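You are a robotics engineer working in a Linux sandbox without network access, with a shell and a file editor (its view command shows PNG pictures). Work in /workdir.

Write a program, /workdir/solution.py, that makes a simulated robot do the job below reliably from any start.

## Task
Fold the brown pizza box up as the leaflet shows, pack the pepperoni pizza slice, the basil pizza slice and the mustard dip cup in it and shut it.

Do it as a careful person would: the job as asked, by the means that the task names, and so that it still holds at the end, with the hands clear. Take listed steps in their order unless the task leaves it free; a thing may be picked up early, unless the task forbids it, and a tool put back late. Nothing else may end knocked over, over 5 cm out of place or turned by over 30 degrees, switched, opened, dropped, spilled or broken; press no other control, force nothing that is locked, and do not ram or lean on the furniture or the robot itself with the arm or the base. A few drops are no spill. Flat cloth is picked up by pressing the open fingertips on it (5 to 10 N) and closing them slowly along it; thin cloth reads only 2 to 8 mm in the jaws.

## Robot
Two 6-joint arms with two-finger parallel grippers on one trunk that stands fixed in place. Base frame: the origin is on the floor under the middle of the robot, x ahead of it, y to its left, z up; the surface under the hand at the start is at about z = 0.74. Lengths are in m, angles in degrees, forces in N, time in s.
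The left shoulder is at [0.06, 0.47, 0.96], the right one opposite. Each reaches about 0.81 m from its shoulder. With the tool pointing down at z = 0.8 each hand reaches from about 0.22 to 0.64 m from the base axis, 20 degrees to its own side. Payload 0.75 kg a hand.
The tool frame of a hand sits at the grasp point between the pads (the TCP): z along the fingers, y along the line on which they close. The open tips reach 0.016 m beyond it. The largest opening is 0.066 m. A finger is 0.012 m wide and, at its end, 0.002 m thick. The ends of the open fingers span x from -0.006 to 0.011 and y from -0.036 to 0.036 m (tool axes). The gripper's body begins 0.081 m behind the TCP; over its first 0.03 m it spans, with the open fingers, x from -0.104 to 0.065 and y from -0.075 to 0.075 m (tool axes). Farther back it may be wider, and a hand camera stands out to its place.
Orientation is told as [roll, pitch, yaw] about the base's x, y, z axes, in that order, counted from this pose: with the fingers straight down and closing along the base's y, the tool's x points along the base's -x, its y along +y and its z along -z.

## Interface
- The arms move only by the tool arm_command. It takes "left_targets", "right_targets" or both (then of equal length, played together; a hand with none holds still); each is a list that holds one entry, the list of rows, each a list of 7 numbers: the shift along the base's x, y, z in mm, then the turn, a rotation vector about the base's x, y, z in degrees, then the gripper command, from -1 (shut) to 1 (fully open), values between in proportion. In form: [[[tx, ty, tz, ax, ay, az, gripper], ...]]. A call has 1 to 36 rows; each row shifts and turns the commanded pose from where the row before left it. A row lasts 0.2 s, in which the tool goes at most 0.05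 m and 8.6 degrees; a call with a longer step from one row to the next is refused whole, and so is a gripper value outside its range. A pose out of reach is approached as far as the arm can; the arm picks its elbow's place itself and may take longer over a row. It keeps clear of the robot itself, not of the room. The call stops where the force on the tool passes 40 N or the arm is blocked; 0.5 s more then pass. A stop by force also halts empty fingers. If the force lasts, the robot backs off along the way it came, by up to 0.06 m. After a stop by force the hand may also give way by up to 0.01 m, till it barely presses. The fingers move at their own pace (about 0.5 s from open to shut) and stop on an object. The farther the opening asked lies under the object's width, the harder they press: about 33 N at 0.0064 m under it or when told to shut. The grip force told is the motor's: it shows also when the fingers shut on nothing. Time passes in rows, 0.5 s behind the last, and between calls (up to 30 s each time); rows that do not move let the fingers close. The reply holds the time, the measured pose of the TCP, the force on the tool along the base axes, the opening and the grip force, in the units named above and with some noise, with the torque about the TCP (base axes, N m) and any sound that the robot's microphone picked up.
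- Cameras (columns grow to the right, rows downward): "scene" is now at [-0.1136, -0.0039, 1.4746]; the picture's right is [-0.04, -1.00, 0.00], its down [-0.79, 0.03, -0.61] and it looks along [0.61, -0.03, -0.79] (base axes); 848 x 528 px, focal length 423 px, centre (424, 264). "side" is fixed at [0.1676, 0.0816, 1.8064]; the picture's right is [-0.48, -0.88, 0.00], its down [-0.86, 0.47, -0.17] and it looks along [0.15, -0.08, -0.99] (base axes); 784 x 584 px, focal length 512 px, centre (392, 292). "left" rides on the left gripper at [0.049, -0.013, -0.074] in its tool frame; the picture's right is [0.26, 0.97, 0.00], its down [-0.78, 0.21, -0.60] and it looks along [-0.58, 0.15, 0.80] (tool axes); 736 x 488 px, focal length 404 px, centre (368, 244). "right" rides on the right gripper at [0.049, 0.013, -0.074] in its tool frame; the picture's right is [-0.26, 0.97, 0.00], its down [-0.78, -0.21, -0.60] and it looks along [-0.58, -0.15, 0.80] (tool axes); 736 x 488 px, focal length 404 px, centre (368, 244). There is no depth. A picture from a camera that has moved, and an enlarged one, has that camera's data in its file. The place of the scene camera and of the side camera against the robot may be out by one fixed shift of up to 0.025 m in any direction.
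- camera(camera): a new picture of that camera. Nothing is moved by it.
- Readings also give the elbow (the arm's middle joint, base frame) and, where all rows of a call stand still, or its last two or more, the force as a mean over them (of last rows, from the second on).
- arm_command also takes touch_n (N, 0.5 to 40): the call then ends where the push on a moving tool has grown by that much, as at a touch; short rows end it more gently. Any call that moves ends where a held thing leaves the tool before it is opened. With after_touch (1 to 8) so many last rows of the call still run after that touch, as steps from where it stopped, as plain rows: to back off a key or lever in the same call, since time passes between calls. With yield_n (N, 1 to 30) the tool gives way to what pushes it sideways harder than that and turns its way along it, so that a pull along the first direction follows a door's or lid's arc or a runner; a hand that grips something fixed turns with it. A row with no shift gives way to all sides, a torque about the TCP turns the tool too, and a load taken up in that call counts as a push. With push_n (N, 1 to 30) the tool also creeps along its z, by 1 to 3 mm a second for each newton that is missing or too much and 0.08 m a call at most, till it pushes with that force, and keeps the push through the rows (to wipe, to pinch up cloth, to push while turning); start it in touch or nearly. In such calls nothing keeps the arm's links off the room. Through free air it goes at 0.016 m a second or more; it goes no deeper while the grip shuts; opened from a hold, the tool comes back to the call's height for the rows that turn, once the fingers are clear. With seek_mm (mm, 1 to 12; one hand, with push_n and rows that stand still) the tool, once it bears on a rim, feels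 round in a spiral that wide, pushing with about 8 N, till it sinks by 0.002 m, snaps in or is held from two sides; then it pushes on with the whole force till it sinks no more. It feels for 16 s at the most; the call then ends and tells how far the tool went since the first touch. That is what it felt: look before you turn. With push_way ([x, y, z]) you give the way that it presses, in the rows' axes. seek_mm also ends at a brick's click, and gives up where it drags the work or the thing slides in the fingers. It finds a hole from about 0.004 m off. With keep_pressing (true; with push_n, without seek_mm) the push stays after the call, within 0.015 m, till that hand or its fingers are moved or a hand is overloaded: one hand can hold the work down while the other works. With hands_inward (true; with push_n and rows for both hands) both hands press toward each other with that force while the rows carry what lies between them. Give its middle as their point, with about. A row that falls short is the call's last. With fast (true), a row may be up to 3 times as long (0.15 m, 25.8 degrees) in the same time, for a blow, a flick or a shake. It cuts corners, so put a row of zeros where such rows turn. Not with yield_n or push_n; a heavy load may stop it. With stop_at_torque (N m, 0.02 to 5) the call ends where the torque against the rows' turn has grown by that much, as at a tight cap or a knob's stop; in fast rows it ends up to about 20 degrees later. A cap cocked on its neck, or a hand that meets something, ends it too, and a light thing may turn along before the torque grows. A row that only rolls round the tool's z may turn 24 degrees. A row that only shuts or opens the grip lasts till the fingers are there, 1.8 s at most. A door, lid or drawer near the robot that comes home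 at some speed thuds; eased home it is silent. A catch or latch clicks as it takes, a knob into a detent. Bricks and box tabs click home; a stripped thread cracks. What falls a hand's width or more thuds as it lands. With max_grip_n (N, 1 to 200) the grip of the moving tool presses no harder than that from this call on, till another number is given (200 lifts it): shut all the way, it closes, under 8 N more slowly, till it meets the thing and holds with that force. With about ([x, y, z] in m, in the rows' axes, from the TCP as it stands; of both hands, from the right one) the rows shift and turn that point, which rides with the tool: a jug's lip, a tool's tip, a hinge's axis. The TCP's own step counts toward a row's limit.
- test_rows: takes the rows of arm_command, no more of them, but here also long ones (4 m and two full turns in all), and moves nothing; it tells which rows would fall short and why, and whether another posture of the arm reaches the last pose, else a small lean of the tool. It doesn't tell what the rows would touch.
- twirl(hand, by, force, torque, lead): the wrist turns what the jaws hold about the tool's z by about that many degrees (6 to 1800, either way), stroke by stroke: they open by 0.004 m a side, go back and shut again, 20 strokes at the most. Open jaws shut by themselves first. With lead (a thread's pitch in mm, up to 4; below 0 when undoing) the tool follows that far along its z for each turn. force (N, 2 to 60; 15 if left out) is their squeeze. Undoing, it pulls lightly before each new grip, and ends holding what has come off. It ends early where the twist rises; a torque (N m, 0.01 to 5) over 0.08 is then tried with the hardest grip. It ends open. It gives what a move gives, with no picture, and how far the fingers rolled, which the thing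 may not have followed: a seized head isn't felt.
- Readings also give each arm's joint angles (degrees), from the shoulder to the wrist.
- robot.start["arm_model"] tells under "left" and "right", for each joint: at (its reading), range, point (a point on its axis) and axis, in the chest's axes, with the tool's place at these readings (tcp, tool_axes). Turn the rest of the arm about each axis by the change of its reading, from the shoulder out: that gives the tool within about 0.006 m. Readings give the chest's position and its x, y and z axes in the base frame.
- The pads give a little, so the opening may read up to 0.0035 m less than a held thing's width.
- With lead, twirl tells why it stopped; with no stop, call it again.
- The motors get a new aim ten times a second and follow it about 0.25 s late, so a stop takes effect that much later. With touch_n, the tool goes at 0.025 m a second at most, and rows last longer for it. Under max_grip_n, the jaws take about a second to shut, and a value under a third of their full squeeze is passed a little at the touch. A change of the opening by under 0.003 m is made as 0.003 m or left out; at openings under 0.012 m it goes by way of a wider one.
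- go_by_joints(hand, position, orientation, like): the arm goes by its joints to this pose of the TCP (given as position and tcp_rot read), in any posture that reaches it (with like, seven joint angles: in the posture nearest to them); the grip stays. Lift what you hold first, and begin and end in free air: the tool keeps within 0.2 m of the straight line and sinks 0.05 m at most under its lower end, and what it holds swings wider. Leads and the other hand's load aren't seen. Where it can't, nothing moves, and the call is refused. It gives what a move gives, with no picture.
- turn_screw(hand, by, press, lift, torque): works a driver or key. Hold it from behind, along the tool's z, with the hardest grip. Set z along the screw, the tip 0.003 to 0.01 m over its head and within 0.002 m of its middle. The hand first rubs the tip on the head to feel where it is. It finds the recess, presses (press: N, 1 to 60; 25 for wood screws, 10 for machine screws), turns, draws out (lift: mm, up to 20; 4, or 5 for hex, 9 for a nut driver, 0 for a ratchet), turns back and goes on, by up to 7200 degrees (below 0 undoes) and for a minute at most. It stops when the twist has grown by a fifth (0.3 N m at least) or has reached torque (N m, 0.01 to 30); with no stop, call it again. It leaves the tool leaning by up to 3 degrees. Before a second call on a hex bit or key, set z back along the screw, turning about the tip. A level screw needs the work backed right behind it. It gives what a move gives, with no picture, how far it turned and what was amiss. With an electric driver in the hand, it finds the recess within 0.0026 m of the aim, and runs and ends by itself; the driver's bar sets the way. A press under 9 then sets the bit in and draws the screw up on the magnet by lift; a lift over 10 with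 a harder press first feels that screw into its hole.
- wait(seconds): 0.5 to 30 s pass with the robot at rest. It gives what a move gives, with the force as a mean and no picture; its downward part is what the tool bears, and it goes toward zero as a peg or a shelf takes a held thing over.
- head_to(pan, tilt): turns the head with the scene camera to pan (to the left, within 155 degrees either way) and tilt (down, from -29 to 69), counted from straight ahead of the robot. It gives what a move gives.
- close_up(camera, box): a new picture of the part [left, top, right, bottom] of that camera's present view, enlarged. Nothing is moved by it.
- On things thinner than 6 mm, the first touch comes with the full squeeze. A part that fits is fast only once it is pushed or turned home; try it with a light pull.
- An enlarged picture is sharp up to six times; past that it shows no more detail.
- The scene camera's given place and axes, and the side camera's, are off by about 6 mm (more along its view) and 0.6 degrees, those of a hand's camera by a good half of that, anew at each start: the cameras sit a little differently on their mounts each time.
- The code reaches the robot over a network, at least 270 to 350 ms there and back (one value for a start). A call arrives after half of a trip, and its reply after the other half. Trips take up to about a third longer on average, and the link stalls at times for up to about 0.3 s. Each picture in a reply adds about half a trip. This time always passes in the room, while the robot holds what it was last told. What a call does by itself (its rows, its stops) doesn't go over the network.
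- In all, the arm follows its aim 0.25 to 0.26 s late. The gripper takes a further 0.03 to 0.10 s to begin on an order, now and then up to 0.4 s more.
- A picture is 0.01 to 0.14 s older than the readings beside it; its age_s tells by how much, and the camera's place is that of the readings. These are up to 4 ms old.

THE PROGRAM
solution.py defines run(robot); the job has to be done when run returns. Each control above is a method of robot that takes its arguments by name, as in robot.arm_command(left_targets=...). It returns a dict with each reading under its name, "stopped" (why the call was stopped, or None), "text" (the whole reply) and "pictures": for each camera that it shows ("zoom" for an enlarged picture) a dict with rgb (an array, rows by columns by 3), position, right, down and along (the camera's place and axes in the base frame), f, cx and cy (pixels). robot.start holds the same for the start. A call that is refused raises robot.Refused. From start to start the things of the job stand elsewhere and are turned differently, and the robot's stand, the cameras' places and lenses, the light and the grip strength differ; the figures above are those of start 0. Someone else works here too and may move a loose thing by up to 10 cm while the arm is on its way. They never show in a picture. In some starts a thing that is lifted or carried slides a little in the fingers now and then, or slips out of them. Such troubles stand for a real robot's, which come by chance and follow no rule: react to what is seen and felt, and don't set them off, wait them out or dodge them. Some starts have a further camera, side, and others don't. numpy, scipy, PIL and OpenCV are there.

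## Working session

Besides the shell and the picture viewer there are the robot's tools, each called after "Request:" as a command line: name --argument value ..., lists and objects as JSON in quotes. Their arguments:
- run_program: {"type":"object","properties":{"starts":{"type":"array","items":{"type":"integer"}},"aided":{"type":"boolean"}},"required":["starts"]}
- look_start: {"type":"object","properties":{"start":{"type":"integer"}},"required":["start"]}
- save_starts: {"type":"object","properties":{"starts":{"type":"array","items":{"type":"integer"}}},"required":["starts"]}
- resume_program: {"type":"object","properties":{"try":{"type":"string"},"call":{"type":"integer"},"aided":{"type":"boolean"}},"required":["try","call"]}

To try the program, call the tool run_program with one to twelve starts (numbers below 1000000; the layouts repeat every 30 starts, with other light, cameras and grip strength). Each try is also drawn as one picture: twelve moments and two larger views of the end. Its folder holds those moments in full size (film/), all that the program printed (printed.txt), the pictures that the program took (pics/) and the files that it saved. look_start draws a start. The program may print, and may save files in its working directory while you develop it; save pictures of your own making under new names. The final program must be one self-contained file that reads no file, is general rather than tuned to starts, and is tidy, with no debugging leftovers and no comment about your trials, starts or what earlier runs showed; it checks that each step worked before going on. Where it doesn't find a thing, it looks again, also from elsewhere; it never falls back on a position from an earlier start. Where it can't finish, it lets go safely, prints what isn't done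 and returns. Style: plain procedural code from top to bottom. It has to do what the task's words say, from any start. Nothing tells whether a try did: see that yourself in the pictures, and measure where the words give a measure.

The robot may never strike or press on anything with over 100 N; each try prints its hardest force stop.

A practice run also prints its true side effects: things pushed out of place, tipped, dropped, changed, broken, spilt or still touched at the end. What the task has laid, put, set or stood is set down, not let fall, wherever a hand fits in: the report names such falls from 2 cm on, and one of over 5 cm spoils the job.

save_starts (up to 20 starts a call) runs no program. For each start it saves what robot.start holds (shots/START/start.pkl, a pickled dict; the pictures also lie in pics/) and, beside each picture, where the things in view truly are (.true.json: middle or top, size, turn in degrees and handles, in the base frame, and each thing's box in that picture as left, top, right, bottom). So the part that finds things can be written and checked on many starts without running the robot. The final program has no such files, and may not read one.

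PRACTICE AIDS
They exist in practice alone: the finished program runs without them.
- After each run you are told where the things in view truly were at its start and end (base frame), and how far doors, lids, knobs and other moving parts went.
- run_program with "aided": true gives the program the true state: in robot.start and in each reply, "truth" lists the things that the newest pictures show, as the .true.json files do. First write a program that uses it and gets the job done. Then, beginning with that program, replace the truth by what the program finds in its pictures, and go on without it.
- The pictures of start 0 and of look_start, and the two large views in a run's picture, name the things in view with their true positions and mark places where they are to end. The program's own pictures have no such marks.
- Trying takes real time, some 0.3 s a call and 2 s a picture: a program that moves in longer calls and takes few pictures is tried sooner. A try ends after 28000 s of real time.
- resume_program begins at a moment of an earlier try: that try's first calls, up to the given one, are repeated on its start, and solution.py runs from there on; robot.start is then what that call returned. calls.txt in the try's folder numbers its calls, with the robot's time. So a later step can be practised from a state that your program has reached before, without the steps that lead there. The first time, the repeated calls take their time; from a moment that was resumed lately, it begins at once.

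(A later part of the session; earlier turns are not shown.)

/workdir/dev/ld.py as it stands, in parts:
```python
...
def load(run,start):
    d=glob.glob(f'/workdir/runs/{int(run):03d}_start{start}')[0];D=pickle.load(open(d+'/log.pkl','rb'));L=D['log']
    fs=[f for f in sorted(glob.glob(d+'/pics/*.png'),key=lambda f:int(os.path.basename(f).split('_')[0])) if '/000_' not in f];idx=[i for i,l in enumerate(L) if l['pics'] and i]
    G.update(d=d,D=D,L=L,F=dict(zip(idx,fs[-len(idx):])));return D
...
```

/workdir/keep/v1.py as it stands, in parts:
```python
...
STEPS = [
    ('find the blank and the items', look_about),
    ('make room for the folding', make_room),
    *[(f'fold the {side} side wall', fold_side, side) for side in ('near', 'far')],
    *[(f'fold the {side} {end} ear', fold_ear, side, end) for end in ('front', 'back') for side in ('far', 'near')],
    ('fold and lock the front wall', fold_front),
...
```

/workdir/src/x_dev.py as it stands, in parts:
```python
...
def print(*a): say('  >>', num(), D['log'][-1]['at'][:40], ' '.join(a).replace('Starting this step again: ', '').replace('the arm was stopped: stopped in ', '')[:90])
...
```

```bash
cd /workdir && cat src/g_pack.py src/h_run.py src/x_dev.py; tail -12 solution.py | cut -c1-200
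```

```text
# ---------------------------------------------------------------- packing and shutting

PLACES = {SLICES[0]: np.array([34, 24, 3.0]), SLICES[1]: np.array([-34, 24, 3.0]), CUP: np.array([0, -58, 3.0])}


def is_packed(name):
    """Whether an item is seen to lie on the floor of the box, about at its place."""
    found = look_round(to_world(PLACES[name]), 130)
    return name in found and np.abs(to_box(found[name]['centre']) - PLACES[name]).max() < 15


def pack(name):
    """Carry an item low to the front wall, lift it over and set it down in its place."""
    hand = S['front hand']
    bring(*HOME)
    inside = np.abs(to_box(find_item(name)['centre'])).max() < 100
    if not inside:
        fetch(name, work_area())
    heading, grip = pick_up(hand, name, to_world(PLACES[name]), [S['yaw'] + 90, S['yaw'] - 90], (0, 15), (0,))
    gate = PLACES[name] * [1, 0, 0] + 175 * Y
    if not inside:
        carry(hand, name, [grip_pose(name, to_world(gate), heading, grip, CARRY_HEIGHT)])
    if locate() > 10:
        set_down(hand, name, S['items'][name]['centre'], heading, grip)
        raise RuntimeError('the box has moved')
    over = grip_pose(name, to_world(PLACES[name]), heading, grip, CARRY_HEIGHT if inside else 56)
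    carry(hand, name, [over] if inside else [grip_pose(name, to_world(gate), heading, grip, 59), over])
    set_down(hand, name, to_world(PLACES[name]), heading, grip, 59)
    let_go()
    if is_packed(name):
        S['packed'].append(name)
    return name in S['packed']


def shut():
    """Bring the lid over with one hand, and tuck its flap in and press it home with the other."""
    front, rear = S['front hand'], S['lid hand']
    bring(*HOME)
    anchor = pose([0, 103, 30], leaning(0, 42), Y, finger=-1, gap=4)
    move({front: [shifted(anchor, 25 * Y + 90 * Z), shifted(anchor, 15 * Y)]}, free=True)
    if locate('back wall', 'lid') > 10:
        raise RuntimeError('the box has moved')
    move({front: [shifted(anchor, 15 * Y), dict(anchor, pace=5)]}, free=True)
    wall, lid = lid_angles()

    def behind(wall, lid, distance, clear=0, force=0, **more):
        normal = rising(wall + lid + 90)
        return pose(on_lid(wall, lid, distance) - (clear + 2) * normal, leaning(0, -np.interp(wall + lid, [110, 150], [50, 34])),
                    Y, finger=1, force=force * normal, **more)

    def on_top(lid, distance, lean=33, clear=0, force=(0, 0), **more):
        normal = rising(180 + lid)
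        return pose(on_lid(90, lid, distance) - (clear + 2) * normal, swung(normal, -rising(90 + lid), lean), Y,
                    finger=-1, gap=44, force=np.array([0, *force]), **more)

    start = behind(wall, lid, 175, 28, gap=OPEN)
    move({rear: [shifted(start, 60 * (Z - Y)), shifted(start, -20 * Y), start]}, free=True)
    move({rear: [behind(wall, lid, 172, 8), behind(wall + 12, lid + 4, 165), behind(wall + 26, lid + 7, 140), behind(72, 26, 100),
                 behind(82, 28, 70), behind(90, 33, 55, 0, 1), behind(90, 45, 50, 0, 2), behind(90, 55, 48, 0, 2.5, rows=3),
                 behind(90, 63, 48, 0, 3, rows=3), behind(90, 63, 48, 0, 3, gap=52, rows=3)]}, pace=12)
    move({front: [shifted(anchor, 30 * Y), shifted(anchor, 45 * Y + 130 * Z), on_top(63, 166, clear=45)]}, free=True)
    move({front: [on_top(63, 166, clear=5), on_top(68, 166), on_top(75, 166, force=(0, -1))]}, pace=10)
    move({front: [on_top(*stage, force=force, rows=4) for *stage, force in (
        (75, 155, (-2, -1)), (75, 146, (-4, -1)), (78, 146, (-4, -1)), (81, 146, (-4, -1.5)),
        (82, 153, 20, (-1, -2)), (84, 156, 5, (0, -2)), (90, 156, -5, (0, -2)), (92, 156, -8, (0, -4)))]})
    pause(12)
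    move({rear: [dict(rows=2), dict(shift=10 * Z - 15 * Y, pace=5), dict(shift=80 * Z - 60 * Y)]}, free=True)
    move({front: [dict(rows=2), dict(shift=20 * Z, pace=4)]}, free=True)
    let_go()
    pause(5)
    S['folds'].update({'back wall': 90, 'lid': 90, 'flap': 90})
    locate('lid')
    return S['folds']['lid'] > 86


# ---------------------------------------------------------------- the job

def look_about():
    calibrate()
    find_table()
    survey()
    return True


def make_room():
    """Lay the blank square before the robot, and the items on the front hand's side of it."""
    bring(*station('near'))
    for name in ITEMS:
        if find_item(name)['centre'][1] * S['mirror'] > 0:
            clear_away(name, work_area())
    for name in ITEMS:
        fetch(name, work_area())
    return True


STEPS = [
    ('find the blank and the items', look_about),
    ('make room for the folding', make_room),
    *[(f'fold the {side} side wall', fold_side, side) for side in ('near', 'far')],
    *[(f'fold the {side} {end} ear', fold_ear, side, end) for end in ('front', 'back') for side in ('far', 'near')],
    ('fold and lock the front wall', fold_front),
    ('raise the back wall', fold_back),
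    *[(f'fold the {side} wing of the lid', fold_wing, side) for side in ('far', 'near')],
    ('fold the flap of the lid', fold_flap),
    *[(f'pack the {name}', pack, name) for name in ITEMS],
    ('shut the box', shut),
]


def run(robot):
    connect(robot)
    for number, (_, step, *arguments) in enumerate(STEPS):
        try:
            if not any(try_to(step, *arguments) for _ in range(5)):
                raise LookupError('a step failed every time')
        except (LookupError, RuntimeError, robot.Refused) as trouble:
            print(f'Giving up, as {trouble}. Not done:', '; '.join(name for name, *_ in STEPS[number:]))
            return
    print('The box is folded, packed and shut.')


# ======== development hooks
import pickle, copy, time, traceback, base64, zlib, builtins
np.set_printoptions(suppress=True, precision=1, linewidth=220)
D = dict(log=[], T={}, fresh=[], n0=0, out=open('out.txt', 'w'), ck={})
def say(*a): D['out'].write(' '.join(map(str, a)) + '\n'); D['out'].flush()
def print(*a): say('  >>', num(), D['log'][-1]['at'][:40], ' '.join(a).replace('Starting this step again: ', '').replace('the arm was stopped: stopped in ', '')[:90])
def I(v): return '(' + ' '.join('%.0f' % x for x in v) + ')'
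def short(n): return ''.join(w[0] for w in n.replace('brown pizza box', '').replace('lid left','L').replace('lid right','R').split()) or 'box'
def snap():
    s = {k: copy.deepcopy(v) for k, v in S.items() if k not in ('robot', 'reply', 'scene')}
    if 'scene' in S: s['scene'] = {k: (v if k not in ('rgb', 'warmth') else v.shape) for k, v in S['scene'].items()}
    return s
def record(name, k, r):
    D['fresh'] = []
    for t in r.get('truth', []): D['T'][short(t['name'])] = t; D['fresh'].append(short(t['name']))
    D['log'].append(dict(name=name, k={a: b for a, b in k.items() if 'targets' not in a}, r={a: b for a, b in r.items() if a not in ('pictures', 'text')},
                         at='<'.join('%s:%d' % (f.name, f.lineno) for f in traceback.extract_stack()[::-1] if f.name not in ('record', '<lambda>', 'send', 'move', 'work'))[:70],
                         tips={h: (S[h]['finger'], S[h]['q'].copy(), S[h]['force'].copy()) for h in HANDS if h in S and 'q' in S[h]},
                         pics={c: {a: b for a, b in p.items() if a != 'rgb'} for c, p in (r.get('pictures') or {}).items()}, S=snap() if r.get('pictures') else None))
    for l in r.get('text', '').split('\n') if name in ('arm_command', 'wait') else ():
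        if l and not l.startswith(('clock', 'left_', 'right_', 'left joints', 'right joints', 'chest', 'head pan', 'stops so far', 'stopped in')): say('   TXT', num(), D['log'][-1]['at'].split('<')[0], l[:64])
    return r
def num(): return '#%d' % (len(D['log']) - 1 + D['n0'])
class Proxy:
    def __init__(me, robot): me.robot = robot; me.start = record('start', {}, robot.start); me.Refused = getattr(robot, 'Refused', OSError)
    def __getattr__(me, name): return lambda **k: record(name, k, getattr(me.robot, name)(**k))
def dump(): pickle.dump({k: v for k, v in D.items() if k != 'out'}, open('log.pkl', 'wb'))
def angles(): return ' '.join('%s=%.0f' % (k, t['now']) for k, t in D['T'].items() if abs(t.get('now', 0)) > 2 and abs(t['now'] - D.setdefault('shown', {}).get(k, 0)) > 1.5 and not D['shown'].update({k: t['now']}))
def boxerr():
    b = D['T'].get('box')
    if not b or 'floor0' not in D: return ''
    return 'err%s %.1f' % (I((S['origin'] - np.array(b['centre']) * 1000 - D['floor0'][0])[:2]), (S['yaw'] - b['yaw'] - D['floor0'][1] + 90) % 180 - 90)
def restore(robot, blob):
    n, s, reply, extra = pickle.loads(zlib.decompress(base64.b64decode(blob))); D['n0'] = n; D.update(extra)
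    S.clear(); S['clicks'] = 0; S.update(s); S.update(robot=robot, reply=reply); S['scene']['warmth'] = np.zeros(S['scene']['warmth'])
FIRST, LAST, BLOB = 0, 99, None
def run(robot):
    robot = Proxy(robot)
    try:
        restore(robot, BLOB) if BLOB else connect(robot)
        for number, (name, step, *arguments) in list(enumerate(STEPS))[FIRST:LAST + 2]:
            D['ck'][number] = (len(D['log']) - 1 + D['n0'], snap(), {k: v for k, v in S['reply'].items() if k not in ('pictures', 'truth', 'text')}, {k: copy.deepcopy(D[k]) for k in ('T', 'floor0', 'shown') if k in D})
            if number > LAST: break
            for k in range(TRIES):
                f0 = dict(S['folds']); ok = try_to(step, *arguments)
                if number == 0 and 'box' in D['T']: D['floor0'] = (S['origin'] - np.array(D['T']['box']['centre']) * 1000, S['yaw'] - D['T']['box']['yaw'])
                say(number, name.replace('fold the ', '')[:18], 'ok' if ok else 'FAIL', num(), '%.0fs' % S['reply']['clock'], I([*S['origin'][:2], S['yaw']]), boxerr(),
                    '| seen', *['%s=%.0f' % (short(n), a) for n, a in S['folds'].items() if abs(a - f0[n]) > 2], '| true', angles())
                if ok: break
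            else: break
    except Exception: say(traceback.format_exc()[-700:])
    say('END', num(), S['reply']['clock']); dump()
TRIES = 2
                if ok: break
            else: break
    except Exception: say(traceback.format_exc()[-700:])
    say('END', num(), S['reply']['clock']); dump()
TRIES = 2
FIRST,LAST,BLOB=8,8,b'eJy1WglYE9fahrAoCLJo/W3dYl1Y6oJVr7eP9Z5RsKNNXViK2ovFhExIYjaysLnhwtbOr1RiXapVi0urrT9VrhWvdVKeqtUqVetWbEXaWlG8QhUXLOp/5pyZZEhCoN575/FxlvN93/nW9zvnhDzfNfOHeKErcpqf9yJrJO2vN6rSVTor3U
TRIES=1
_work=work
def work(hand,ws,rows=2,**k):
    if rows==4 and len(ws)>2:
        for w in ws: _work(hand,[w],rows,**k)
    else: _work(hand,ws,rows,**k)
```

Request:
resume_program --try "056_start3" --call 261 --aided true

```text
start 3: the program ran to its end; ended at 621 s after 0 calls; force stops 0; side effects: none; picture: runs/057_start3/film.png
truly, at the start (base frame, m): brown pizza box middle [0.444, -0.094, 0.741], turned 28.0 degrees; pepperoni pizza slice middle [0.454, 0.358, 0.75], turned 146.0 degrees; brown pizza box inside top [0.443, -0.093, 0.743], turned 28.0 degrees; basil pizza slice middle [0.664, 0.381, 0.75], turned 179.0 degrees; mustard dip cup middle [0.5, -0.41, 0.754], turned -117.0 degrees; brown pizza box right lid wing middle [0.426, 0.173, 0.741], turned to 0.0 degrees (shut 90.0, open 0.0); brown pizza box lid middle [0.331, 0.119, 0.741], turned to -0.0 degrees (shut 90.0, open 0.0); brown pizza box lid flap middle [0.278, 0.22, 0.741], turned to 0.0 degrees (shut 90.0, open 0.0); brown pizza box left back ear middle [0.282, -0.041, 0.741], turned to 0.0 degrees (shut 90.0, open 0.0); brown pizza box left side middle [0.339, -0.149, 0.741], turned to 0.0 degrees (shut 90.0, open 0.0); brown pizza box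 back wall middle [0.386, 0.015, 0.741], turned to -0.0 degrees (shut 90.0, open 0.0); brown pizza box right back ear middle [0.491, 0.069, 0.741], turned to 0.0 degrees (shut 90.0, open 0.0); brown pizza box left lid wing middle [0.234, 0.072, 0.741], turned to 0.0 degrees (shut 90.0, open 0.0); brown pizza box left front ear middle [0.398, -0.26, 0.741], turned to -0.0 degrees (shut 90.0, open 0.0); brown pizza box front wall middle [0.502, -0.203, 0.741], turned to -0.0 degrees (shut 90.0, open 0.0); brown pizza box wall top middle [0.514, -0.227, 0.741], turned to -0.0 degrees (shut 90.0, open 0.0)
truly, at the end (base frame, m): brown pizza box middle [0.374, -0.018, 0.742], turned 0.0 degrees; pepperoni pizza slice middle [0.38, -0.48, 0.75], turned 146.0 degrees; brown pizza box inside top [0.374, -0.016, 0.743], turned 0.0 degrees; basil pizza slice middle [0.558, -0.518, 0.75], turned -180.0 degrees; mustard dip cup middle [0.5, -0.41, 0.754], turned -117.0 degrees; brown pizza box lid flap middle [0.375, 0.337, 0.742], turned to 0.1 degrees (shut 90.0, open 0.0); brown pizza box lid middle [0.375, 0.223, 0.741], turned to 0.0 degrees (shut 90.0, open 0.0); brown pizza box left lid wing middle [0.266, 0.227, 0.742], turned to 0.1 degrees (shut 90.0, open 0.0); brown pizza box inner wall middle [0.373, -0.196, 0.742], turned to -0.0 degrees (shut 90.0, open 0.0); brown pizza box right lid wing middle [0.483, 0.226, 0.742], turned to 0.1 degrees (shut 90.0, open 0.0); brown pizza box wall top middle [0.373, -0.169, 0.742], turned to -0.0 degrees (shut 90.0, open 0.0); brown pizza box front wall middle [0.373, -0.141, 0.742], turned to 0.0 degrees (shut 90.0, open 0.0)
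truly, parts that move: brown pizza box right lid wing turns from 90 (shut) to 0 (open) degrees: 0 at the start, 0 to 0.1 on the way, 0.1 at the end; brown pizza box lid turns from 90 (shut) to 0 (open) degrees: -0 at the start, -0 to -0 on the way, 0 at the end; brown pizza box lid flap turns from 90 (shut) to 0 (open) degrees: 0 at the start, 0 to 0.1 on the way, 0.1 at the end; brown pizza box left back ear turns from 90 (shut) to 0 (open) degrees: 0 at the start, -37.6 to 161.5 on the way, 85.8 at the end; brown pizza box left side turns from 90 (shut) to 0 (open) degrees: 0 at the start, 0 to 149.2 on the way, 84.9 at the end; brown pizza box back wall turns from 90 (shut) to 0 (open) degrees: -0 at the start, -0 to -0 on the way, 0 at the end; brown pizza box right back ear turns from 90 (shut) to 0 (open) degrees: 0 at the start, -52 to 162.7 on the way, 85.2 at the end; brown pizza box left lid wing turns from 90 (shut) to 0 (open) degrees: 0 at the start, 0 to 0.1 on the way, 0.1 at the end
```

```bash
cd /workdir && ls runs | tail -4 && ls -la runs/057_start3 | head -20; cat runs/057_start3/out.txt | cut -c1-200; cat runs/057_start3/printed.txt | cut -c1-200
```

```text
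056_start0
056_start11
056_start3
057_start3
total 1356
drwxr-xr-x  4 agent agent    4096 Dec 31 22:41 .
drwxr-xr-x 74 agent agent    4096 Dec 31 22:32 ..
-rw-r--r--  1 agent agent    5770 Jan  1  1970 calls.txt
drwxr-xr-x  2 agent agent    4096 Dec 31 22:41 film
-rw-r--r--  1 agent agent 1272201 Jan  1  1970 film.png
-rw-r--r--  1 agent agent    9933 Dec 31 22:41 log.pkl
-rw-r--r--  1 agent agent     659 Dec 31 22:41 out.txt
drwxr-xr-x  2 agent agent    4096 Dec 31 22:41 pics
-rw-r--r--  1 agent agent       0 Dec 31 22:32 printed.txt
-rw-r--r--  1 agent agent   72083 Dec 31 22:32 solution.py
Traceback (most recent call last):
  File "solution.py", line 1389, in run
    D['ck'][number] = (len(D['log']) - 1 + D['n0'], snap(), {k: v for k, v in S['reply'].items() if k not in ('pictures', 'truth', 'text')}, {k: copy.deepcopy(D[k]) for k in ('T', 'floor0', 'shown') i
                                                    ~~~~^^
  File "solution.py", line 1358, in snap
    if 'scene' in S: s['scene'] = {k: (v if k not in ('rgb', 'warmth') else v.shape) for k, v in S['scene'].items()}
                                                                            ^^^^^^^
AttributeError: 'tuple' object has no attribute 'shape'

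END #261 620.2
```

```bash
cd /workdir && sed -i "s/S\['scene'\]\['warmth'\] = np.zeros(S\['scene'\]\['warmth'\])/S['scene'].update({k: np.zeros(S['scene'][k]) for k in ('rgb', 'warmth')})/" src/x_dev.py && grep -n "np.zeros(S\['scene'\]" src/x_dev.py | cut -c1-250 && ./mkr 56 3 8 8 dev/split.py && cat dev/tr.py && tail -3 runs/056_start3/calls.txt && sed -n 258,264p runs/056_start3/calls.txt
```

```text
35:    S.clear(); S['clicks'] = 0; S.update(s); S.update(robot=robot, reply=reply); S['scene'].update({k: np.zeros(S['scene'][k]) for k in ('rgb', 'warmth')})
try 056_start3 call 261
# tr.py RUN START i0 i1 [keys]: trace of calls with tips and true angles
import sys;sys.path.insert(0,'/workdir/dev')
from ld import *
run,n,a,b=map(int,sys.argv[1:5]);D=load(run,n);L=G['L'];n0=D['n0'];keys=sys.argv[5].split(',') if len(sys.argv)>5 else []
I=lambda v:'('+' '.join('%.0f'%x for x in v)+')'
for i in range(a-n0,min(b-n0+1,len(L))):
    l=L[i];j=min([k for k in G['F'] if k>i] or [max(G['F'])]) if i in G['F'] else max([k for k in G['F'] if k<i] or [min(G['F'])]);jj=min([k for k in G['F'] if k>j] or [j]) if i not in G['F'] else j
    S.clear();S.update(copy.deepcopy(L[jj]['S']));o=[]
    if 'left_position' in l['r']:
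        S['reply']=l['r']
        for h in HANDS:
            f,q,F=l['tips'][h];S[h]['finger']=f;t=tip(h)
            if t[2]<235 or abs(t[1])<350:
                p,A=true_pose(h,q);o.append(f"{h[0]}{I(t)} lag{I(t-to_box(p+A@tip_offset(f,read_gap(h))))} F{I(np.array(l['r'][h+'_ft_force'])@box_axes(S['yaw']))} g{read_gap(h):.0f}")
    T={''.join(w[0] for w in t['name'].replace('brown pizza box','').split()) or 'box':t for t in l['r'].get('truth',[])}
    print(i+n0,l['at'].split('<')[0 if l['name'] in('arm_command','wait') else 2][:20],os.path.basename(G['F'].get(i,''))[:3],*o,*['%s=%.0f'%(k,T[k]['now']) for k in keys if k in T])
321 770.3 s arm_command
322 776.5 s arm_command
323 776.8 s close_up
258 610.8 s arm_command
259 614.4 s arm_command
260 620.2 s arm_command
261 620.5 s close_up
262 621.0 s close_up
263 626.6 s arm_command
264 626.9 s close_up
```

Request:
resume_program --try "056_start3" --call 261 --aided true

```text
start 3: the program ran to its end; ended at 744 s after 61 calls; force stops 0; side effects: none; picture: runs/058_start3/film.png
truly, at the start (base frame, m): brown pizza box middle [0.444, -0.094, 0.741], turned 28.0 degrees; pepperoni pizza slice middle [0.454, 0.358, 0.75], turned 146.0 degrees; brown pizza box inside top [0.443, -0.093, 0.743], turned 28.0 degrees; basil pizza slice middle [0.664, 0.381, 0.75], turned 179.0 degrees; mustard dip cup middle [0.5, -0.41, 0.754], turned -117.0 degrees; brown pizza box right lid wing middle [0.426, 0.173, 0.741], turned to 0.0 degrees (shut 90.0, open 0.0); brown pizza box lid middle [0.331, 0.119, 0.741], turned to -0.0 degrees (shut 90.0, open 0.0); brown pizza box lid flap middle [0.278, 0.22, 0.741], turned to 0.0 degrees (shut 90.0, open 0.0); brown pizza box left back ear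 middle [0.282, -0.041, 0.741], turned to 0.0 degrees (shut 90.0, open 0.0); brown pizza box left side middle [0.339, -0.149, 0.741], turned to 0.0 degrees (shut 90.0, open 0.0); brown pizza box back wall middle [0.386, 0.015, 0.741], turned to -0.0 degrees (shut 90.0, open 0.0); brown pizza box right back ear middle [0.491, 0.069, 0.741], turned to 0.0 degrees (shut 90.0, open 0.0); brown pizza box left lid wing middle [0.234, 0.072, 0.741], turned to 0.0 degrees (shut 90.0, open 0.0); brown pizza box left front ear middle [0.398, -0.26, 0.741], turned to -0.0 degrees (shut 90.0, open 0.0); brown pizza box front wall middle [0.502, -0.203, 0.741], turned to -0.0 degrees (shut 90.0, open 0.0); brown pizza box wall top middle [0.514, -0.227, 0.741], turned to -0.0 degrees (shut 90.0, open 0.0)
truly, at the end (base frame, m): brown pizza box middle [0.371, -0.021, 0.742], turned -1.0 degrees; pepperoni pizza slice middle [0.38, -0.48, 0.75], turned 146.0 degrees; brown pizza box inside top [0.371, -0.02, 0.743], turned -1.0 degrees; basil pizza slice middle [0.558, -0.518, 0.75], turned -180.0 degrees; mustard dip cup middle [0.5, -0.41, 0.754], turned -117.0 degrees; brown pizza box lid flap middle [0.378, 0.333, 0.742], turned to 0.1 degrees (shut 90.0, open 0.0); brown pizza box lid middle [0.376, 0.22, 0.741], turned to 0.0 degrees (shut 90.0, open 0.0); brown pizza box left lid wing middle [0.268, 0.225, 0.742], turned to 0.1 degrees (shut 90.0, open 0.0); brown pizza box right lid wing middle [0.484, 0.221, 0.742], turned to 0.1 degrees (shut 90.0, open 0.0); brown pizza box wall top middle [0.369, -0.156, 0.777], turned to 56.5 degrees (shut 90.0, open 0.0); brown pizza box inner wall middle [0.369, -0.139, 0.797], turned to 37.3 degrees (shut 90.0, open 0.0); brown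 pizza box front wall middle [0.369, -0.139, 0.757], turned to 41.2 degrees (shut 90.0, open 0.0)
truly, parts that move: brown pizza box right lid wing turns from 90 (shut) to 0 (open) degrees: 0 at the start, 0 to 0.1 on the way, 0.1 at the end; brown pizza box lid turns from 90 (shut) to 0 (open) degrees: -0 at the start, -0 to -0 on the way, 0 at the end; brown pizza box lid flap turns from 90 (shut) to 0 (open) degrees: 0 at the start, 0 to 0.1 on the way, 0.1 at the end; brown pizza box left back ear turns from 90 (shut) to 0 (open) degrees: 0 at the start, 0 to 85.8 on the way, 85.7 at the end; brown pizza box left side turns from 90 (shut) to 0 (open) degrees: 0 at the start, 0 to 90.4 on the way, 84.9 at the end; brown pizza box back wall turns from 90 (shut) to 0 (open) degrees: -0 at the start, -0 to 1.7 on the way, 0 at the end; brown pizza box right back ear turns from 90 (shut) to 0 (open) degrees: 0 at the start, 0 to 85.1 on the way, 85.1 at the end; brown pizza box left lid wing turns from 90 (shut) to 0 (open) degrees: 0 at the start, 0 to 0.1 on the way, 0.1 at the end
```

```bash
cd /workdir && ./o 58 | cut -c1-170; python3 dev/tr.py 58 3 285 322 fw,wt,iw | cut -c1-170
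```

```text
== 58_*
285 engage:990  l(3 -29 4) lag(4 1 -1) F(-2 0 17) g66 r(-1 201 7) lag(-1 -2 -1) F(1 -1 1) g66 fw=2 wt=10 iw=0
286 engage:991  l(3 -29 4) lag(4 1 -1) F(1 0 15) g66 r(2 202 -0) lag(2 -1 1) F(-3 3 10) g66 fw=2 wt=10 iw=0
287 engage:993  l(3 -29 4) lag(4 1 -1) F(1 -1 18) g66 r(0 195 -0) lag(0 -3 0) F(-3 3 4) g66 fw=2 wt=10 iw=0
288 fold_front:1105  l(3 -29 4) lag(4 1 -1) F(-1 -3 17) g66 r(0 100 89) lag(0 -1 2) F(-2 5 1) g31 fw=78 wt=22 iw=7
289 fold_front:1106  l(3 -29 4) lag(4 1 -1) F(-0 -1 18) g66 r(0 187 53) lag(1 -0 -0) F(3 -2 -2) g66 fw=36 wt=12 iw=1
290 fold_front:1107  l(3 -29 4) lag(3 1 -1) F(-1 -2 17) g66 r(1 193 58) lag(1 1 0) F(1 -1 1) g57 fw=36 wt=12 iw=1
291 fold_front:1108  l(3 -29 4) lag(3 1 -1) F(-1 -2 18) g66 r(1 97 90) lag(1 -2 1) F(-3 4 2) g57 fw=83 wt=17 iw=4
292 fold_front:1110  l(3 -29 4) lag(4 1 -1) F(-0 -3 18) g66 r(2 83 82) lag(2 1 -1) F(-4 6 2) g56 fw=91 wt=22 iw=7
293 fold_front:1110  l(3 -29 4) lag(4 1 -1) F(0 -2 16) g66 r(2 69 71) lag(2 -1 1) F(-1 5 5) g51 fw=91 wt=45 iw=12
294 fold_front:1110  l(3 -29 4) lag(4 1 -1) F(-1 -2 18) g66 r(2 64 58) lag(2 -2 1) F(-2 2 6) g45 fw=91 wt=67 iw=13
295 fold_front:1110  l(3 -29 4) lag(4 1 -1) F(-0 -3 17) g66 r(3 63 46) lag(3 -2 2) F(-1 2 8) g38 fw=91 wt=85 iw=16
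296 fold_front:1110  l(3 -29 4) lag(4 1 -1) F(-2 -3 7) g66 r(3 70 33) lag(3 -0 0) F(1 0 4) g29 fw=90 wt=98 iw=33
297 fold_front:1110  l(3 -29 4) lag(3 1 -1) F(4 3 9) g66 r(3 70 33) lag(3 -0 0) F(1 -0 4) g29 fw=90 wt=98 iw=33
298 fold_front:1110  l(3 -29 4) lag(3 1 -1) F(-1 -0 3) g66 r(2 77 29) lag(2 -1 3) F(2 -3 2) g21 fw=89 wt=97 iw=53
299 fold_front:1110  l(3 -29 4) lag(4 1 -1) F(2 2 9) g66 r(2 77 29) lag(2 -1 3) F(-1 -0 3) g21 fw=89 wt=97 iw=52
300 fold_front:1115  l(2 -28 5) lag(2 2 -0) F(1 1 12) g66 r(-0 92 30) lag(-0 -3 2) F(-1 -0 -1) g17 fw=89 wt=97 iw=62
301 fold_front:1115  l(2 -29 4) lag(2 1 -1) F(2 2 6) g65 r(0 92 29) lag(0 -4 17) F(-7 7 30) g17 fw=89 wt=97 iw=62
302 fold_front:1115  l(2 -29 4) lag(2 1 -1) F(1 2 7) g65 r(0 92 28) lag(0 -4 16) F(-7 6 31) g17 fw=89 wt=97 iw=62
303 fold_front:1118  l(2 -28 5) lag(2 1 0) F(1 0 12) g66 r(0 92 30) lag(0 -4 2) F(1 -3 -7) g18 fw=89 wt=97 iw=62
304 fold_front:1115  l(2 -28 5) lag(2 2 0) F(1 1 11) g66 r(0 92 31) lag(0 -4 3) F(3 -4 -6) g17 fw=89 wt=96 iw=63
305 fold_front:1115  l(1 -28 4) lag(1 1 -1) F(3 2 5) g66 r(-1 92 27) lag(-1 -3 15) F(-7 7 31) g17 fw=89 wt=96 iw=63
306 fold_front:1115  l(1 -28 4) lag(1 1 -1) F(2 2 7) g66 r(-1 92 26) lag(-1 -3 14) F(-6 6 34) g17 fw=89 wt=96 iw=63
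307 fold_front:1118  l(1 -28 5) lag(1 2 0) F(-0 -1 14) g66 r(-0 92 29) lag(-0 -3 1) F(1 -2 -8) g18 fw=89 wt=96 iw=63
308 fold_front:1115  l(1 -28 6) lag(1 2 1) F(0 -0 12) g66 r(-0 92 31) lag(-0 -3 3) F(3 -3 -7) g18 fw=89 wt=96 iw=64
309 fold_front:1115  l(1 -28 4) lag(1 2 -1) F(3 3 6) g66 r(-1 92 26) lag(-1 -3 14) F(-6 5 34) g18 fw=89 wt=96 iw=64
310 fold_front:1115  l(1 -28 4) lag(1 1 -1) F(1 1 8) g66 r(-1 92 26) lag(-1 -3 14) F(-5 5 33) g18 fw=89 wt=96 iw=64
311 fold_front:1118  l(1 -28 5) lag(1 2 0) F(-2 -2 15) g66 r(-0 93 29) lag(-0 -3 1) F(1 -2 -9) g18 fw=89 wt=95 iw=64
312 fold_front:1115  l(1 -27 6) lag(1 2 1) F(-1 -2 13) g66 r(-0 93 30) lag(-0 -3 2) F(3 -3 -6) g18 fw=89 wt=95 iw=65
313 fold_front:1115  l(0 -28 4) lag(0 2 -1) F(2 2 7) g66 r(-2 94 25) lag(-2 -2 13) F(-5 5 35) g18 fw=89 wt=95 iw=65
314 fold_front:1115  l(0 -28 4) lag(0 2 -1) F(2 2 8) g66 r(-2 94 25) lag(-2 -2 13) F(-5 6 35) g18 fw=89 wt=94 iw=65
315 fold_front:1118  l(0 -28 5) lag(1 2 0) F(-3 -3 15) g66 r(-0 94 29) lag(-0 -2 1) F(1 -2 -8) g18 fw=89 wt=94 iw=66
316 fold_front:1119  l(-0 -28 4) lag(0 1 -1) F(1 1 9) g66 r(1 90 21) lag(1 -6 9) F(-0 -0 3) g31 fw=88 wt=89 iw=58
317 fold_front:1121  l(-0 -28 4) lag(0 1 -1) F(-0 0 9) g66 r(3 92 68) lag(3 -4 9) F(-0 -0 3) g66 fw=46 wt=64 iw=41
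318 fold_front:1122  l(-0 -28 4) lag(0 1 -1) F(2 1 7) g66 r(2 95 52) lag(2 -1 1) F(3 -3 25) g66 fw=35 wt=74 iw=51
319 fold_front:1123  l(-0 -28 4) lag(0 1 -1) F(-0 -1 11) g66 r(2 95 52) lag(2 -1 1) F(0 0 10) g66 fw=35 wt=74 iw=52
320 let_go:907  l(-0 -28 4) lag(0 1 -1) F(-0 -1 10) g66 fw=41 wt=56 iw=37
321 let_go:907  fw=41 wt=56 iw=37
322 locate:852 371 fw=41 wt=56 iw=37cat: '/workdir/runs/58_*//out.txt': No such file or directory
```

```bash
cd /workdir && sed -n '/^def fold_front/,/^def rising/p' keep/v1.py | sed -n '20,60p'; for s in 0 11 3; do python3 - <<E
import pickle
D=pickle.load(open('runs/056_start$s/log.pkl','rb'))
print($s, D['ck'][8][0], D['ck'].get(9,[None])[0])
E
done; grep -h -i click runs/056_*/out.txt | cut -c1-150
```

```text
    def behind(y, z, force=(0, 0)):
        return between((y, z), (y + 49, z - 34), force)

    work(hand, [arc(a) for a in (*range(9, 46, 4), *range(50, 91, 5))], 1)
    work(hand, [arc(70, 0.5), arc(55, 0.2), arc(40, 0), shifted(arc(40, 0), 12 * Y)])
    move({hand: [dict(shift=10 * Y + 45 * Z), behind(195, 105), behind(192, 58)]}, free=True)
    work(hand, [behind(99 + 88 * cos(a), 2 + 88 * sin(a), (-1.5, 0.5)) for a in range(45, 91, 5)], 1)
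    work(hand, [between((82, 83), (130, 50), (-1, -1)), between((68, 72), (112, 38), (-1, -1.5)),
                between((62, 58), (106, 33), (-1, -2.5)), between((57, 45), (102, 28), (-2, -4)),
                between((57, 29), (101, 20), (-1, -6)), between((65, 16), (101, 14), (-1, -7)),
                between((75, 8), (101, 8), (-1, -6))], 4)
    work(hand, [pose([0, 90, 8], -Z, Y, gap=0, force=-4 * Z)], max_grip_n=200)
    work(hand, [pose([0, 95, 8], -Z, Y, force=-4 * Z, rows=4)]
         + [pose([0, 95, 9], leaning(0, a), Y, force=-3 * Z) for a in (8, 16, 0, -8, 0)], 3)
    work(hand, [pose([0, 95, 9], -Z, Y, gap=30)], 3)
    seat = pose([0, 96, 51], -Z, X, gap=OPEN)
    move({hand: [dict(shift=70 * Z), shifted(seat, 30 * Z), shifted(seat, 8 * Z)]}, free=True)
    move({hand: [shifted(seat, 2 * Z, rows=2), dict(seat, force=-15 * Z, rows=3), dict(rows=3, force=-15 * Z)]})
    move({hand: dict(seat, rows=2)})
    let_go()
    S['folds'].update({'front wall': 90, 'wall top': 90, 'inner wall': 90})
    locate('front wall')
    return S['folds']['front wall'] > 80


def rising(a):
0 216 256
11 233 273
3 261 None
   TXT #249 fold_front:1113 heard: click, click
   TXT #266 fold_front:1113 heard: click, click
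```

```bash
cd /workdir && ls start0/pics keep dev; ls runs | tr '\n' ' '; grep -il click runs/*/out.txt | tr '\n' ' '
```

```text
dev:
c1.py
cal0.py
ct0.py
ct1.py
design.py
design2.py
dry.py
dry2.py
dry3.py
e1.py
e10.py
e11.py
e12.py
e13.py
e14.py
e15.py
e16.py
e2.py
e3.py
e4.py
e5.py
e6.py
e7.py
e8.py
e9.py
it.py
kfit.py
kin.py
lay.py
lays.py
ld.py
lib0.py
lib1.py
lib2.py
mkres.py
mont.py
rd.py
split.py
th.py
top.py
tr.py
vt0.py
vt1.py
x1.py
x2.py

keep:
v1.py

start0/pics:
000_left.json
000_left.png
000_right.json
000_right.png
000_scene.json
000_scene.png
000_side.json
000_side.png
002_start0 003_start0 004_start0 005_start0 006_start0 007_start0 008_start0 009_start0 009_start1 010_start0 011_start0 012_start0 013_start0 014_start0 015_start0 016_start0 017_start0 018_start0 019_start0 020_start0 021_start0 022_start0 023_start0 024_start0 025_start0 026_start0 027_start0 028_start0 029_start0 030_start0 031_start0 032_start0 033_start0 034_start0 035_start0 036_start0 037_start0 038_start0 039_start0 040_start0 041_start0 042_start0 043_start0 044_start0 045_start0 046_start0 047_start0 048_start0 049_start0 050_start0 051_start0 052_start0 053_start0 053_start10 053_start3 053_start8 054_start1 054_start10 054_start13 054_start5 054_start7 054_start8 055_start0 055_start1 055_start11 055_start18 055_start3 055_start7 056_start0 056_start11 056_start3 057_start3 058_start3 runs/043_start0/out.txt runs/055_start7/out.txt runs/056_start0/out.txt runs/056_start11/out.txt 
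```

```bash
cd /workdir && python3 dev/tr.py 56 0 245 254 fw,wt,iw | cut -c1-170; echo; python3 dev/tr.py 56 11 262 270 fw,wt,iw | cut -c1-170; echo; python3 dev/tr.py 56 3 290 299 fw,wt,iw | cut -c1-170; grep -n -i click runs/043_start0/out.txt runs/055_start7/out.txt | cut -c1-200; cat runs/043_start0/out.txt | cut -c1-170 | head -50
```

```text
245 fold_front:1106  l(-3 194 56) lag(-3 2 -1) F(1 0 2) g57 r(2 -28 5) lag(3 2 -0) F(-2 -2 18) g66 fw=38 wt=10 iw=1
246 fold_front:1107  l(4 97 91) lag(4 -2 1) F(-2 4 1) g56 r(2 -28 5) lag(3 2 -0) F(-1 -0 18) g66 fw=85 wt=14 iw=4
247 fold_front:1108  l(4 75 9) lag(4 0 1) F(-4 4 12) g24 r(2 -28 5) lag(3 2 -0) F(0 -0 16) g66 fw=89 wt=96 iw=63
248 fold_front:1112  l(4 90 9) lag(4 0 1) F(2 -2 4) g19 r(2 -28 5) lag(3 2 -0) F(-1 -2 20) g66 fw=89 wt=83 iw=83
249 fold_front:1113  l(3 97 7) lag(3 2 -2) F(5 -4 -2) g8 r(1 -27 5) lag(2 3 -0) F(1 0 18) g66 fw=90 wt=79 iw=101
250 fold_front:1115  l(2 96 7) lag(2 1 -2) F(1 -2 -2) g30 r(1 -27 5) lag(2 3 -0) F(1 1 18) g66 fw=90 wt=79 iw=100
251 fold_front:1117  l(3 96 59) lag(3 0 -0) F(-0 -0 0) g63 r(1 -27 5) lag(2 3 -0) F(-0 0 18) g66 fw=90 wt=79 iw=100
252 fold_front:1118  l(1 96 51) lag(1 0 -0) F(2 -1 20) g66 r(1 -27 4) lag(2 3 -0) F(1 2 18) g66 fw=89 wt=86 iw=93
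253 fold_front:1119  l(1 96 51) lag(1 0 -0) F(1 -1 9) g66 r(1 -27 4) lag(2 3 -0) F(-0 0 18) g66 fw=89 wt=86 iw=93
254 let_go:906  r(1 -27 4) lag(2 3 -0) F(0 -1 18) g66 fw=89 wt=86 iw=93

262 fold_front:1106  l(0 194 55) lag(0 2 -2) F(1 -0 2) g57 r(2 -30 4) lag(3 0 -1) F(-2 -2 18) g66 fw=37 wt=11 iw=1
263 fold_front:1107  l(2 97 92) lag(2 -2 2) F(-2 3 2) g57 r(2 -30 4) lag(3 0 -1) F(-1 -2 18) g66 fw=83 wt=15 iw=4
264 fold_front:1108  l(1 73 10) lag(1 -2 2) F(-3 5 11) g25 r(2 -30 4) lag(3 0 -1) F(-1 -2 17) g66 fw=90 wt=97 iw=60
265 fold_front:1112  l(2 88 10) lag(2 -2 2) F(-1 -0 2) g21 r(2 -30 4) lag(3 0 -1) F(-3 -2 18) g66 fw=89 wt=89 iw=74
266 fold_front:1113  l(-0 96 8) lag(-0 1 -1) F(3 -3 0) g8 r(1 -29 4) lag(2 2 -1) F(-2 -1 17) g66 fw=90 wt=81 iw=100
267 fold_front:1115  l(0 94 8) lag(0 -1 -1) F(2 -2 -1) g30 r(1 -29 4) lag(2 2 -1) F(-2 -1 18) g66 fw=90 wt=80 iw=98
268 fold_front:1117  l(2 96 61) lag(2 0 2) F(-1 0 1) g66 r(1 -29 4) lag(2 2 -1) F(-1 -2 17) g66 fw=90 wt=80 iw=98
269 fold_front:1118  l(-1 96 50) lag(-1 -0 -1) F(0 1 22) g66 r(1 -29 4) lag(2 2 -1) F(1 -0 16) g66 fw=90 wt=88 iw=91
270 fold_front:1119  l(-1 96 50) lag(-1 -0 -1) F(2 -1 8) g66 r(1 -29 4) lag(2 2 -1) F(-2 -2 19) g66 fw=90 wt=88 iw=91

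290 fold_front:1106  l(2 -30 4) lag(2 0 -1) F(-1 -1 18) g66 r(1 194 58) lag(1 1 -0) F(0 1 0) g57 fw=37 wt=12 iw=1
291 fold_front:1107  l(2 -30 4) lag(2 0 -1) F(-1 -3 19) g66 r(1 97 89) lag(1 -2 -0) F(-2 4 2) g57 fw=83 wt=17 iw=4
292 fold_front:1108  l(2 -30 4) lag(2 1 -1) F(-1 -3 18) g66 r(-1 75 5) lag(-1 -0 -3) F(-2 3 4) g24 fw=89 wt=59 iw=101
293 fold_front:1112  l(2 -30 4) lag(2 0 -1) F(-2 -4 19) g66 r(-1 95 3) lag(-1 5 -5) F(2 -2 -0) g8 fw=90 wt=61 iw=118
294 fold_front:1113  l(0 -28 4) lag(0 3 -1) F(1 1 16) g66 r(-3 97 4) lag(-3 2 -5) F(3 -3 -3) g8 fw=90 wt=60 iw=120
295 fold_front:1115  l(0 -28 4) lag(0 3 -1) F(0 0 17) g66 r(-3 93 7) lag(-3 -2 -2) F(3 -6 -4) g31 fw=89 wt=50 iw=109
296 fold_front:1117  l(-0 -28 4) lag(-0 3 -1) F(1 1 17) g66 r(0 96 59) lag(0 -0 0) F(0 1 2) g66 fw=48 wt=36 iw=79
297 fold_front:1118  l(-0 -27 4) lag(0 3 -1) F(1 3 15) g66 r(-1 94 52) lag(-1 -2 1) F(3 -3 25) g65 fw=49 wt=36 iw=87
298 fold_front:1119  l(-0 -27 4) lag(0 3 -1) F(-0 0 18) g66 r(-1 94 52) lag(-1 -2 1) F(-0 -0 11) g66 fw=49 wt=36 iw=87
299 let_go:906  l(-0 -28 4) lag(-0 3 -1) F(1 -0 16) g66 fw=49 wt=33 iw=69
runs/043_start0/out.txt:23:   TXT heard: click, click
runs/055_start7/out.txt:10:   TXT #296 fold_front:1115 heard: click, click
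held #122 r [  1.9 -28.7   4.4] lag(2 1 -1) F(-4 -6 19) w66 lbe=86 lfe=86 ls=88 rbe=87 rfe=86 rs=84 box(0 0 1) 0 t0
in #126 l [  0.8 200.8   0.4] lag(1 1 0) F(-3 12 4) w65  box(0 0 1) 0 t0
prised #128 l [  1.3 183.1  50.8] lag(1 -3 -0) F(1 7 -0) w64 fw=15 iw=14 wt=19 box(0 0 1) 0 t0
free #130 l [  0.3 199.2  49.6] lag(-0 -1 -1) F(3 -3 -1) w64 fw=0 iw=-1 wt=4 box(0 0 1) 0 t0
in #133 l [  2.1 200.3   0.3] lag(2 3 -0) F(-4 8 6) w64 iw=-2 box(0 0 1) 0 t0
45 #135 l [  1.8 169.   60. ] lag(2 1 0) F(-0 4 -2) w64 fw=17 iw=14 wt=37 box(0 0 1) 0 t0
90 #137 l [ 2.  97.3 90. ] lag(2 -3 3) F(-3 5 2) w30 fw=66 iw=12 lfe=87 wt=42 box(0 0 1) 0 t0
rest #139 l [ -0.3 186.2  52.3] lag(0 -1 -1) F(3 -3 -1) w66 fw=31 iw=1 lfe=86 wt=20 box(0 0 1) 0 t0
90 #142 l [ 1.2 98.6 91.3] lag(1 -1 2) F(-3 4 2) w57 fw=76 iw=4 lfe=88 ls=87 rfe=87 wt=29 box(1 0 1) 0 t0
150 #144 l [ 2.  67.1 75.2] lag(2 -1 3) F(-3 4 5) w54 fw=91 iw=10 lfe=90 rfe=94 wt=44 box(1 0 1) 0 t0
175 #147 l [ 2.3 60.8 61.4] lag(2 -1 3) F(-3 2 5) w48 fw=90 iw=12 ls=88 rbe=86 rfe=97 rs=85 wt=65 box(1 0 1) 0 t0
200 #149 l [ 2.2 57.4 45.8] lag(2 -0 1) F(-2 4 5) w45 fw=91 ls=89 rs=89 wt=87 box(1 0 1) 0 t0
215 #151 l [ 1.6 57.9 28.4] lag(2 1 -1) F(-2 4 6) w42 fw=90 iw=24 ls=90 rfe=92 rs=90 wt=98 box(1 0 1) 0 t0
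230 #153 l [ 1.1 66.3 14.6] lag(1 1 -1) F(-1 4 7) w33 iw=47 rfe=91 box(1 0 1) 0 t0
250 #155 l [ 1.2 73.8 10.8] lag(1 -1 3) F(-4 6 12) w25 iw=59 rfe=90 box(1 0 1) 0 t0
pinch #158 l [ 1.2 89.3 11. ] lag(1 -1 3) F(1 -2 6) w22 fw=89 iw=72 rs=89 wt=90 box(1 0 1) 0 t0
28.3
pinch #160 l [ 1.2 96.  11. ] lag(1 1 3) F(2 -3 4) w8 fw=90 iw=109 rs=88 wt=71 box(1 0 1) 0 t0
26.9
rock 8 #163 l [ 1.1 95.4 10.5] lag(1 0 1) F(7 -7 2) w10 iw=110 wt=70 box(1 0 1) 0 t0
rock 16 #165 l [ 0.9 93.2 10.4] lag(1 -2 1) F(7 -8 -2) w15 fw=89 iw=106 wt=66 box(-0 1 1) 0 t0
rock 0 #167 l [-0.1 97.   8.9] lag(-0 2 -0) F(-4 6 3) w8 fw=90 wt=74 box(-0 1 1) 0 t0
   TXT heard: click, click
rock -8 #169 l [ 0.1 97.9  8.5] lag(0 3 -1) F(-6 9 4) w10 iw=100 rs=89 wt=80 box(-0 1 1) 0 t0
rock 0 #171 l [ 0.4 97.2  7.9] lag(0 2 -1) F(5 -3 1) w8  box(-0 1 1) 0 t0
rest #174 l [ 1.3 93.4 68.5] lag(0 0 0) F(-0 -0 -1) w30 iw=99 box(-0 1 1) 0 t0
=== front 176
```

```bash
cd /workdir && python3 - <<'E'
import re
old=open('keep/v1.py').read()
a=old.index('def fold_front');b=old.index('def rising')
open('dev/oldfront.py','w').write(old[a:b]+'''
STEPS[8]=('front',fold_front)
TRIES=1
_work=work
def work(hand,ws,rows=2,**k):
    if rows==4 and len(ws)>5:
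        _work(hand,ws[:4],rows,**k)
        for w in ws[4:]: _work(hand,[w],rows,**k)
    else: _work(hand,ws,rows,**k)
''')
E
./mkr 56 3 8 8 dev/oldfront.py; python3 dev/tr.py 58 3 289 299 fw,wt,iw,lfe,rfe,ls,rs | cut -c1-4,60-190
```

```text
try 056_start3 call 261
289  r(0 187 53) lag(1 -0 -0) F(3 -2 -2) g66 fw=36 wt=12 iw=1 lfe=86 rfe=84 ls=84 rs=86
290  r(1 193 58) lag(1 1 0) F(1 -1 1) g57 fw=36 wt=12 iw=1 lfe=86 rfe=84 ls=84 rs=86
291  r(1 97 90) lag(1 -2 1) F(-3 4 2) g57 fw=83 wt=17 iw=4 lfe=88 rfe=88 ls=84 rs=85
292  r(2 83 82) lag(2 1 -1) F(-4 6 2) g56 fw=91 wt=22 iw=7 lfe=92 rfe=91 ls=84 rs=85
293 r(2 69 71) lag(2 -1 1) F(-1 5 5) g51 fw=91 wt=45 iw=12 lfe=94 rfe=95 ls=84 rs=84
294  r(2 64 58) lag(2 -2 1) F(-2 2 6) g45 fw=91 wt=67 iw=13 lfe=99 rfe=98 ls=85 rs=85
295  r(3 63 46) lag(3 -2 2) F(-1 2 8) g38 fw=91 wt=85 iw=16 lfe=98 rfe=97 ls=89 rs=89
296 r(3 70 33) lag(3 -0 0) F(1 0 4) g29 fw=90 wt=98 iw=33 lfe=92 rfe=91 ls=90 rs=90
297 3 70 33) lag(3 -0 0) F(1 -0 4) g29 fw=90 wt=98 iw=33 lfe=91 rfe=91 ls=90 rs=90
298 r(2 77 29) lag(2 -1 3) F(2 -3 2) g21 fw=89 wt=97 iw=53 lfe=90 rfe=90 ls=90 rs=90
299 2 77 29) lag(2 -1 3) F(-1 -0 3) g21 fw=89 wt=97 iw=52 lfe=90 rfe=90 ls=90 rs=90
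```

Request:
resume_program --try "056_start3" --call 261 --aided true

```text
start 3: the program ran to its end; ended at 721 s after 45 calls; force stops 0; side effects: none; picture: runs/059_start3/film.png
truly, at the start (base frame, m): brown pizza box middle [0.444, -0.094, 0.741], turned 28.0 degrees; pepperoni pizza slice middle [0.454, 0.358, 0.75], turned 146.0 degrees; brown pizza box inside top [0.443, -0.093, 0.743], turned 28.0 degrees; basil pizza slice middle [0.664, 0.381, 0.75], turned 179.0 degrees; mustard dip cup middle [0.5, -0.41, 0.754], turned -117.0 degrees; brown pizza box right lid wing middle [0.426, 0.173, 0.741], turned to 0.0 degrees (shut 90.0, open 0.0); brown pizza box lid middle [0.331, 0.119, 0.741], turned to -0.0 degrees (shut 90.0, open 0.0); brown pizza box lid flap middle [0.278, 0.22, 0.741], turned to 0.0 degrees (shut 90.0, open 0.0); brown pizza box left back ear middle [0.282, -0.041, 0.741], turned to 0.0 degrees (shut 90.0, open 0.0); brown pizza box left side middle [0.339, -0.149, 0.741], turned to 0.0 degrees (shut 90.0, open 0.0); brown pizza box back wall middle [0.386, 0.015, 0.741], turned to -0.0 degrees (shut 90.0, open 0.0); brown pizza box right back ear middle [0.491, 0.069, 0.741], turned to 0.0 degrees (shut 90.0, open 0.0); brown pizza box left lid wing middle [0.234, 0.072, 0.741], turned to 0.0 degrees (shut 90.0, open 0.0); brown pizza box left front ear middle [0.398, -0.26, 0.741], turned to -0.0 degrees (shut 90.0, open 0.0); brown pizza box front wall middle [0.502, -0.203, 0.741], turned to -0.0 degrees (shut 90.0, open 0.0); brown pizza box wall top middle [0.514, -0.227, 0.741], turned to -0.0 degrees (shut 90.0, open 0.0)
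truly, at the end (base frame, m): brown pizza box middle [0.372, -0.017, 0.742], turned 0.0 degrees; pepperoni pizza slice middle [0.38, -0.48, 0.75], turned 146.0 degrees; brown pizza box inside top [0.372, -0.015, 0.743], turned 0.0 degrees; basil pizza slice middle [0.558, -0.518, 0.75], turned -180.0 degrees; mustard dip cup middle [0.5, -0.41, 0.754], turned -117.0 degrees; brown pizza box lid flap middle [0.371, 0.338, 0.742], turned to 0.1 degrees (shut 90.0, open 0.0); brown pizza box lid middle [0.372, 0.225, 0.741], turned to -0.0 degrees (shut 90.0, open 0.0); brown pizza box left lid wing middle [0.263, 0.228, 0.742], turned to 0.1 degrees (shut 90.0, open 0.0); brown pizza box right lid wing middle [0.48, 0.228, 0.742], turned to 0.1 degrees (shut 90.0, open 0.0); brown pizza box wall top middle [0.373, -0.149, 0.78], turned to 39.4 degrees (shut 90.0, open 0.0); brown pizza box inner wall middle [0.373, -0.129, 0.794], turned to 65.5 degrees (shut 90.0, open 0.0); brown pizza box front wall middle [0.373, -0.132, 0.759], turned to 46.3 degrees (shut 90.0, open 0.0)
truly, parts that move: brown pizza box right lid wing turns from 90 (shut) to 0 (open) degrees: 0 at the start, 0 to 0.1 on the way, 0.1 at the end; brown pizza box lid turns from 90 (shut) to 0 (open) degrees: -0 at the start, -0 to -0 on the way, -0 at the end; brown pizza box lid flap turns from 90 (shut) to 0 (open) degrees: 0 at the start, 0 to 0.1 on the way, 0.1 at the end; brown pizza box left back ear turns from 90 (shut) to 0 (open) degrees: 0 at the start, 0 to 85.8 on the way, 85.7 at the end; brown pizza box left side turns from 90 (shut) to 0 (open) degrees: 0 at the start, 0 to 90.6 on the way, 84.9 at the end; brown pizza box back wall turns from 90 (shut) to 0 (open) degrees: -0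 at the start, -0 to -0 on the way, 0 at the end; brown pizza box right back ear turns from 90 (shut) to 0 (open) degrees: 0 at the start, 0 to 85.1 on the way, 85 at the end; brown pizza box left lid wing turns from 90 (shut) to 0 (open) degrees: 0 at the start, 0 to 0.1 on the way, 0.1 at the end
```

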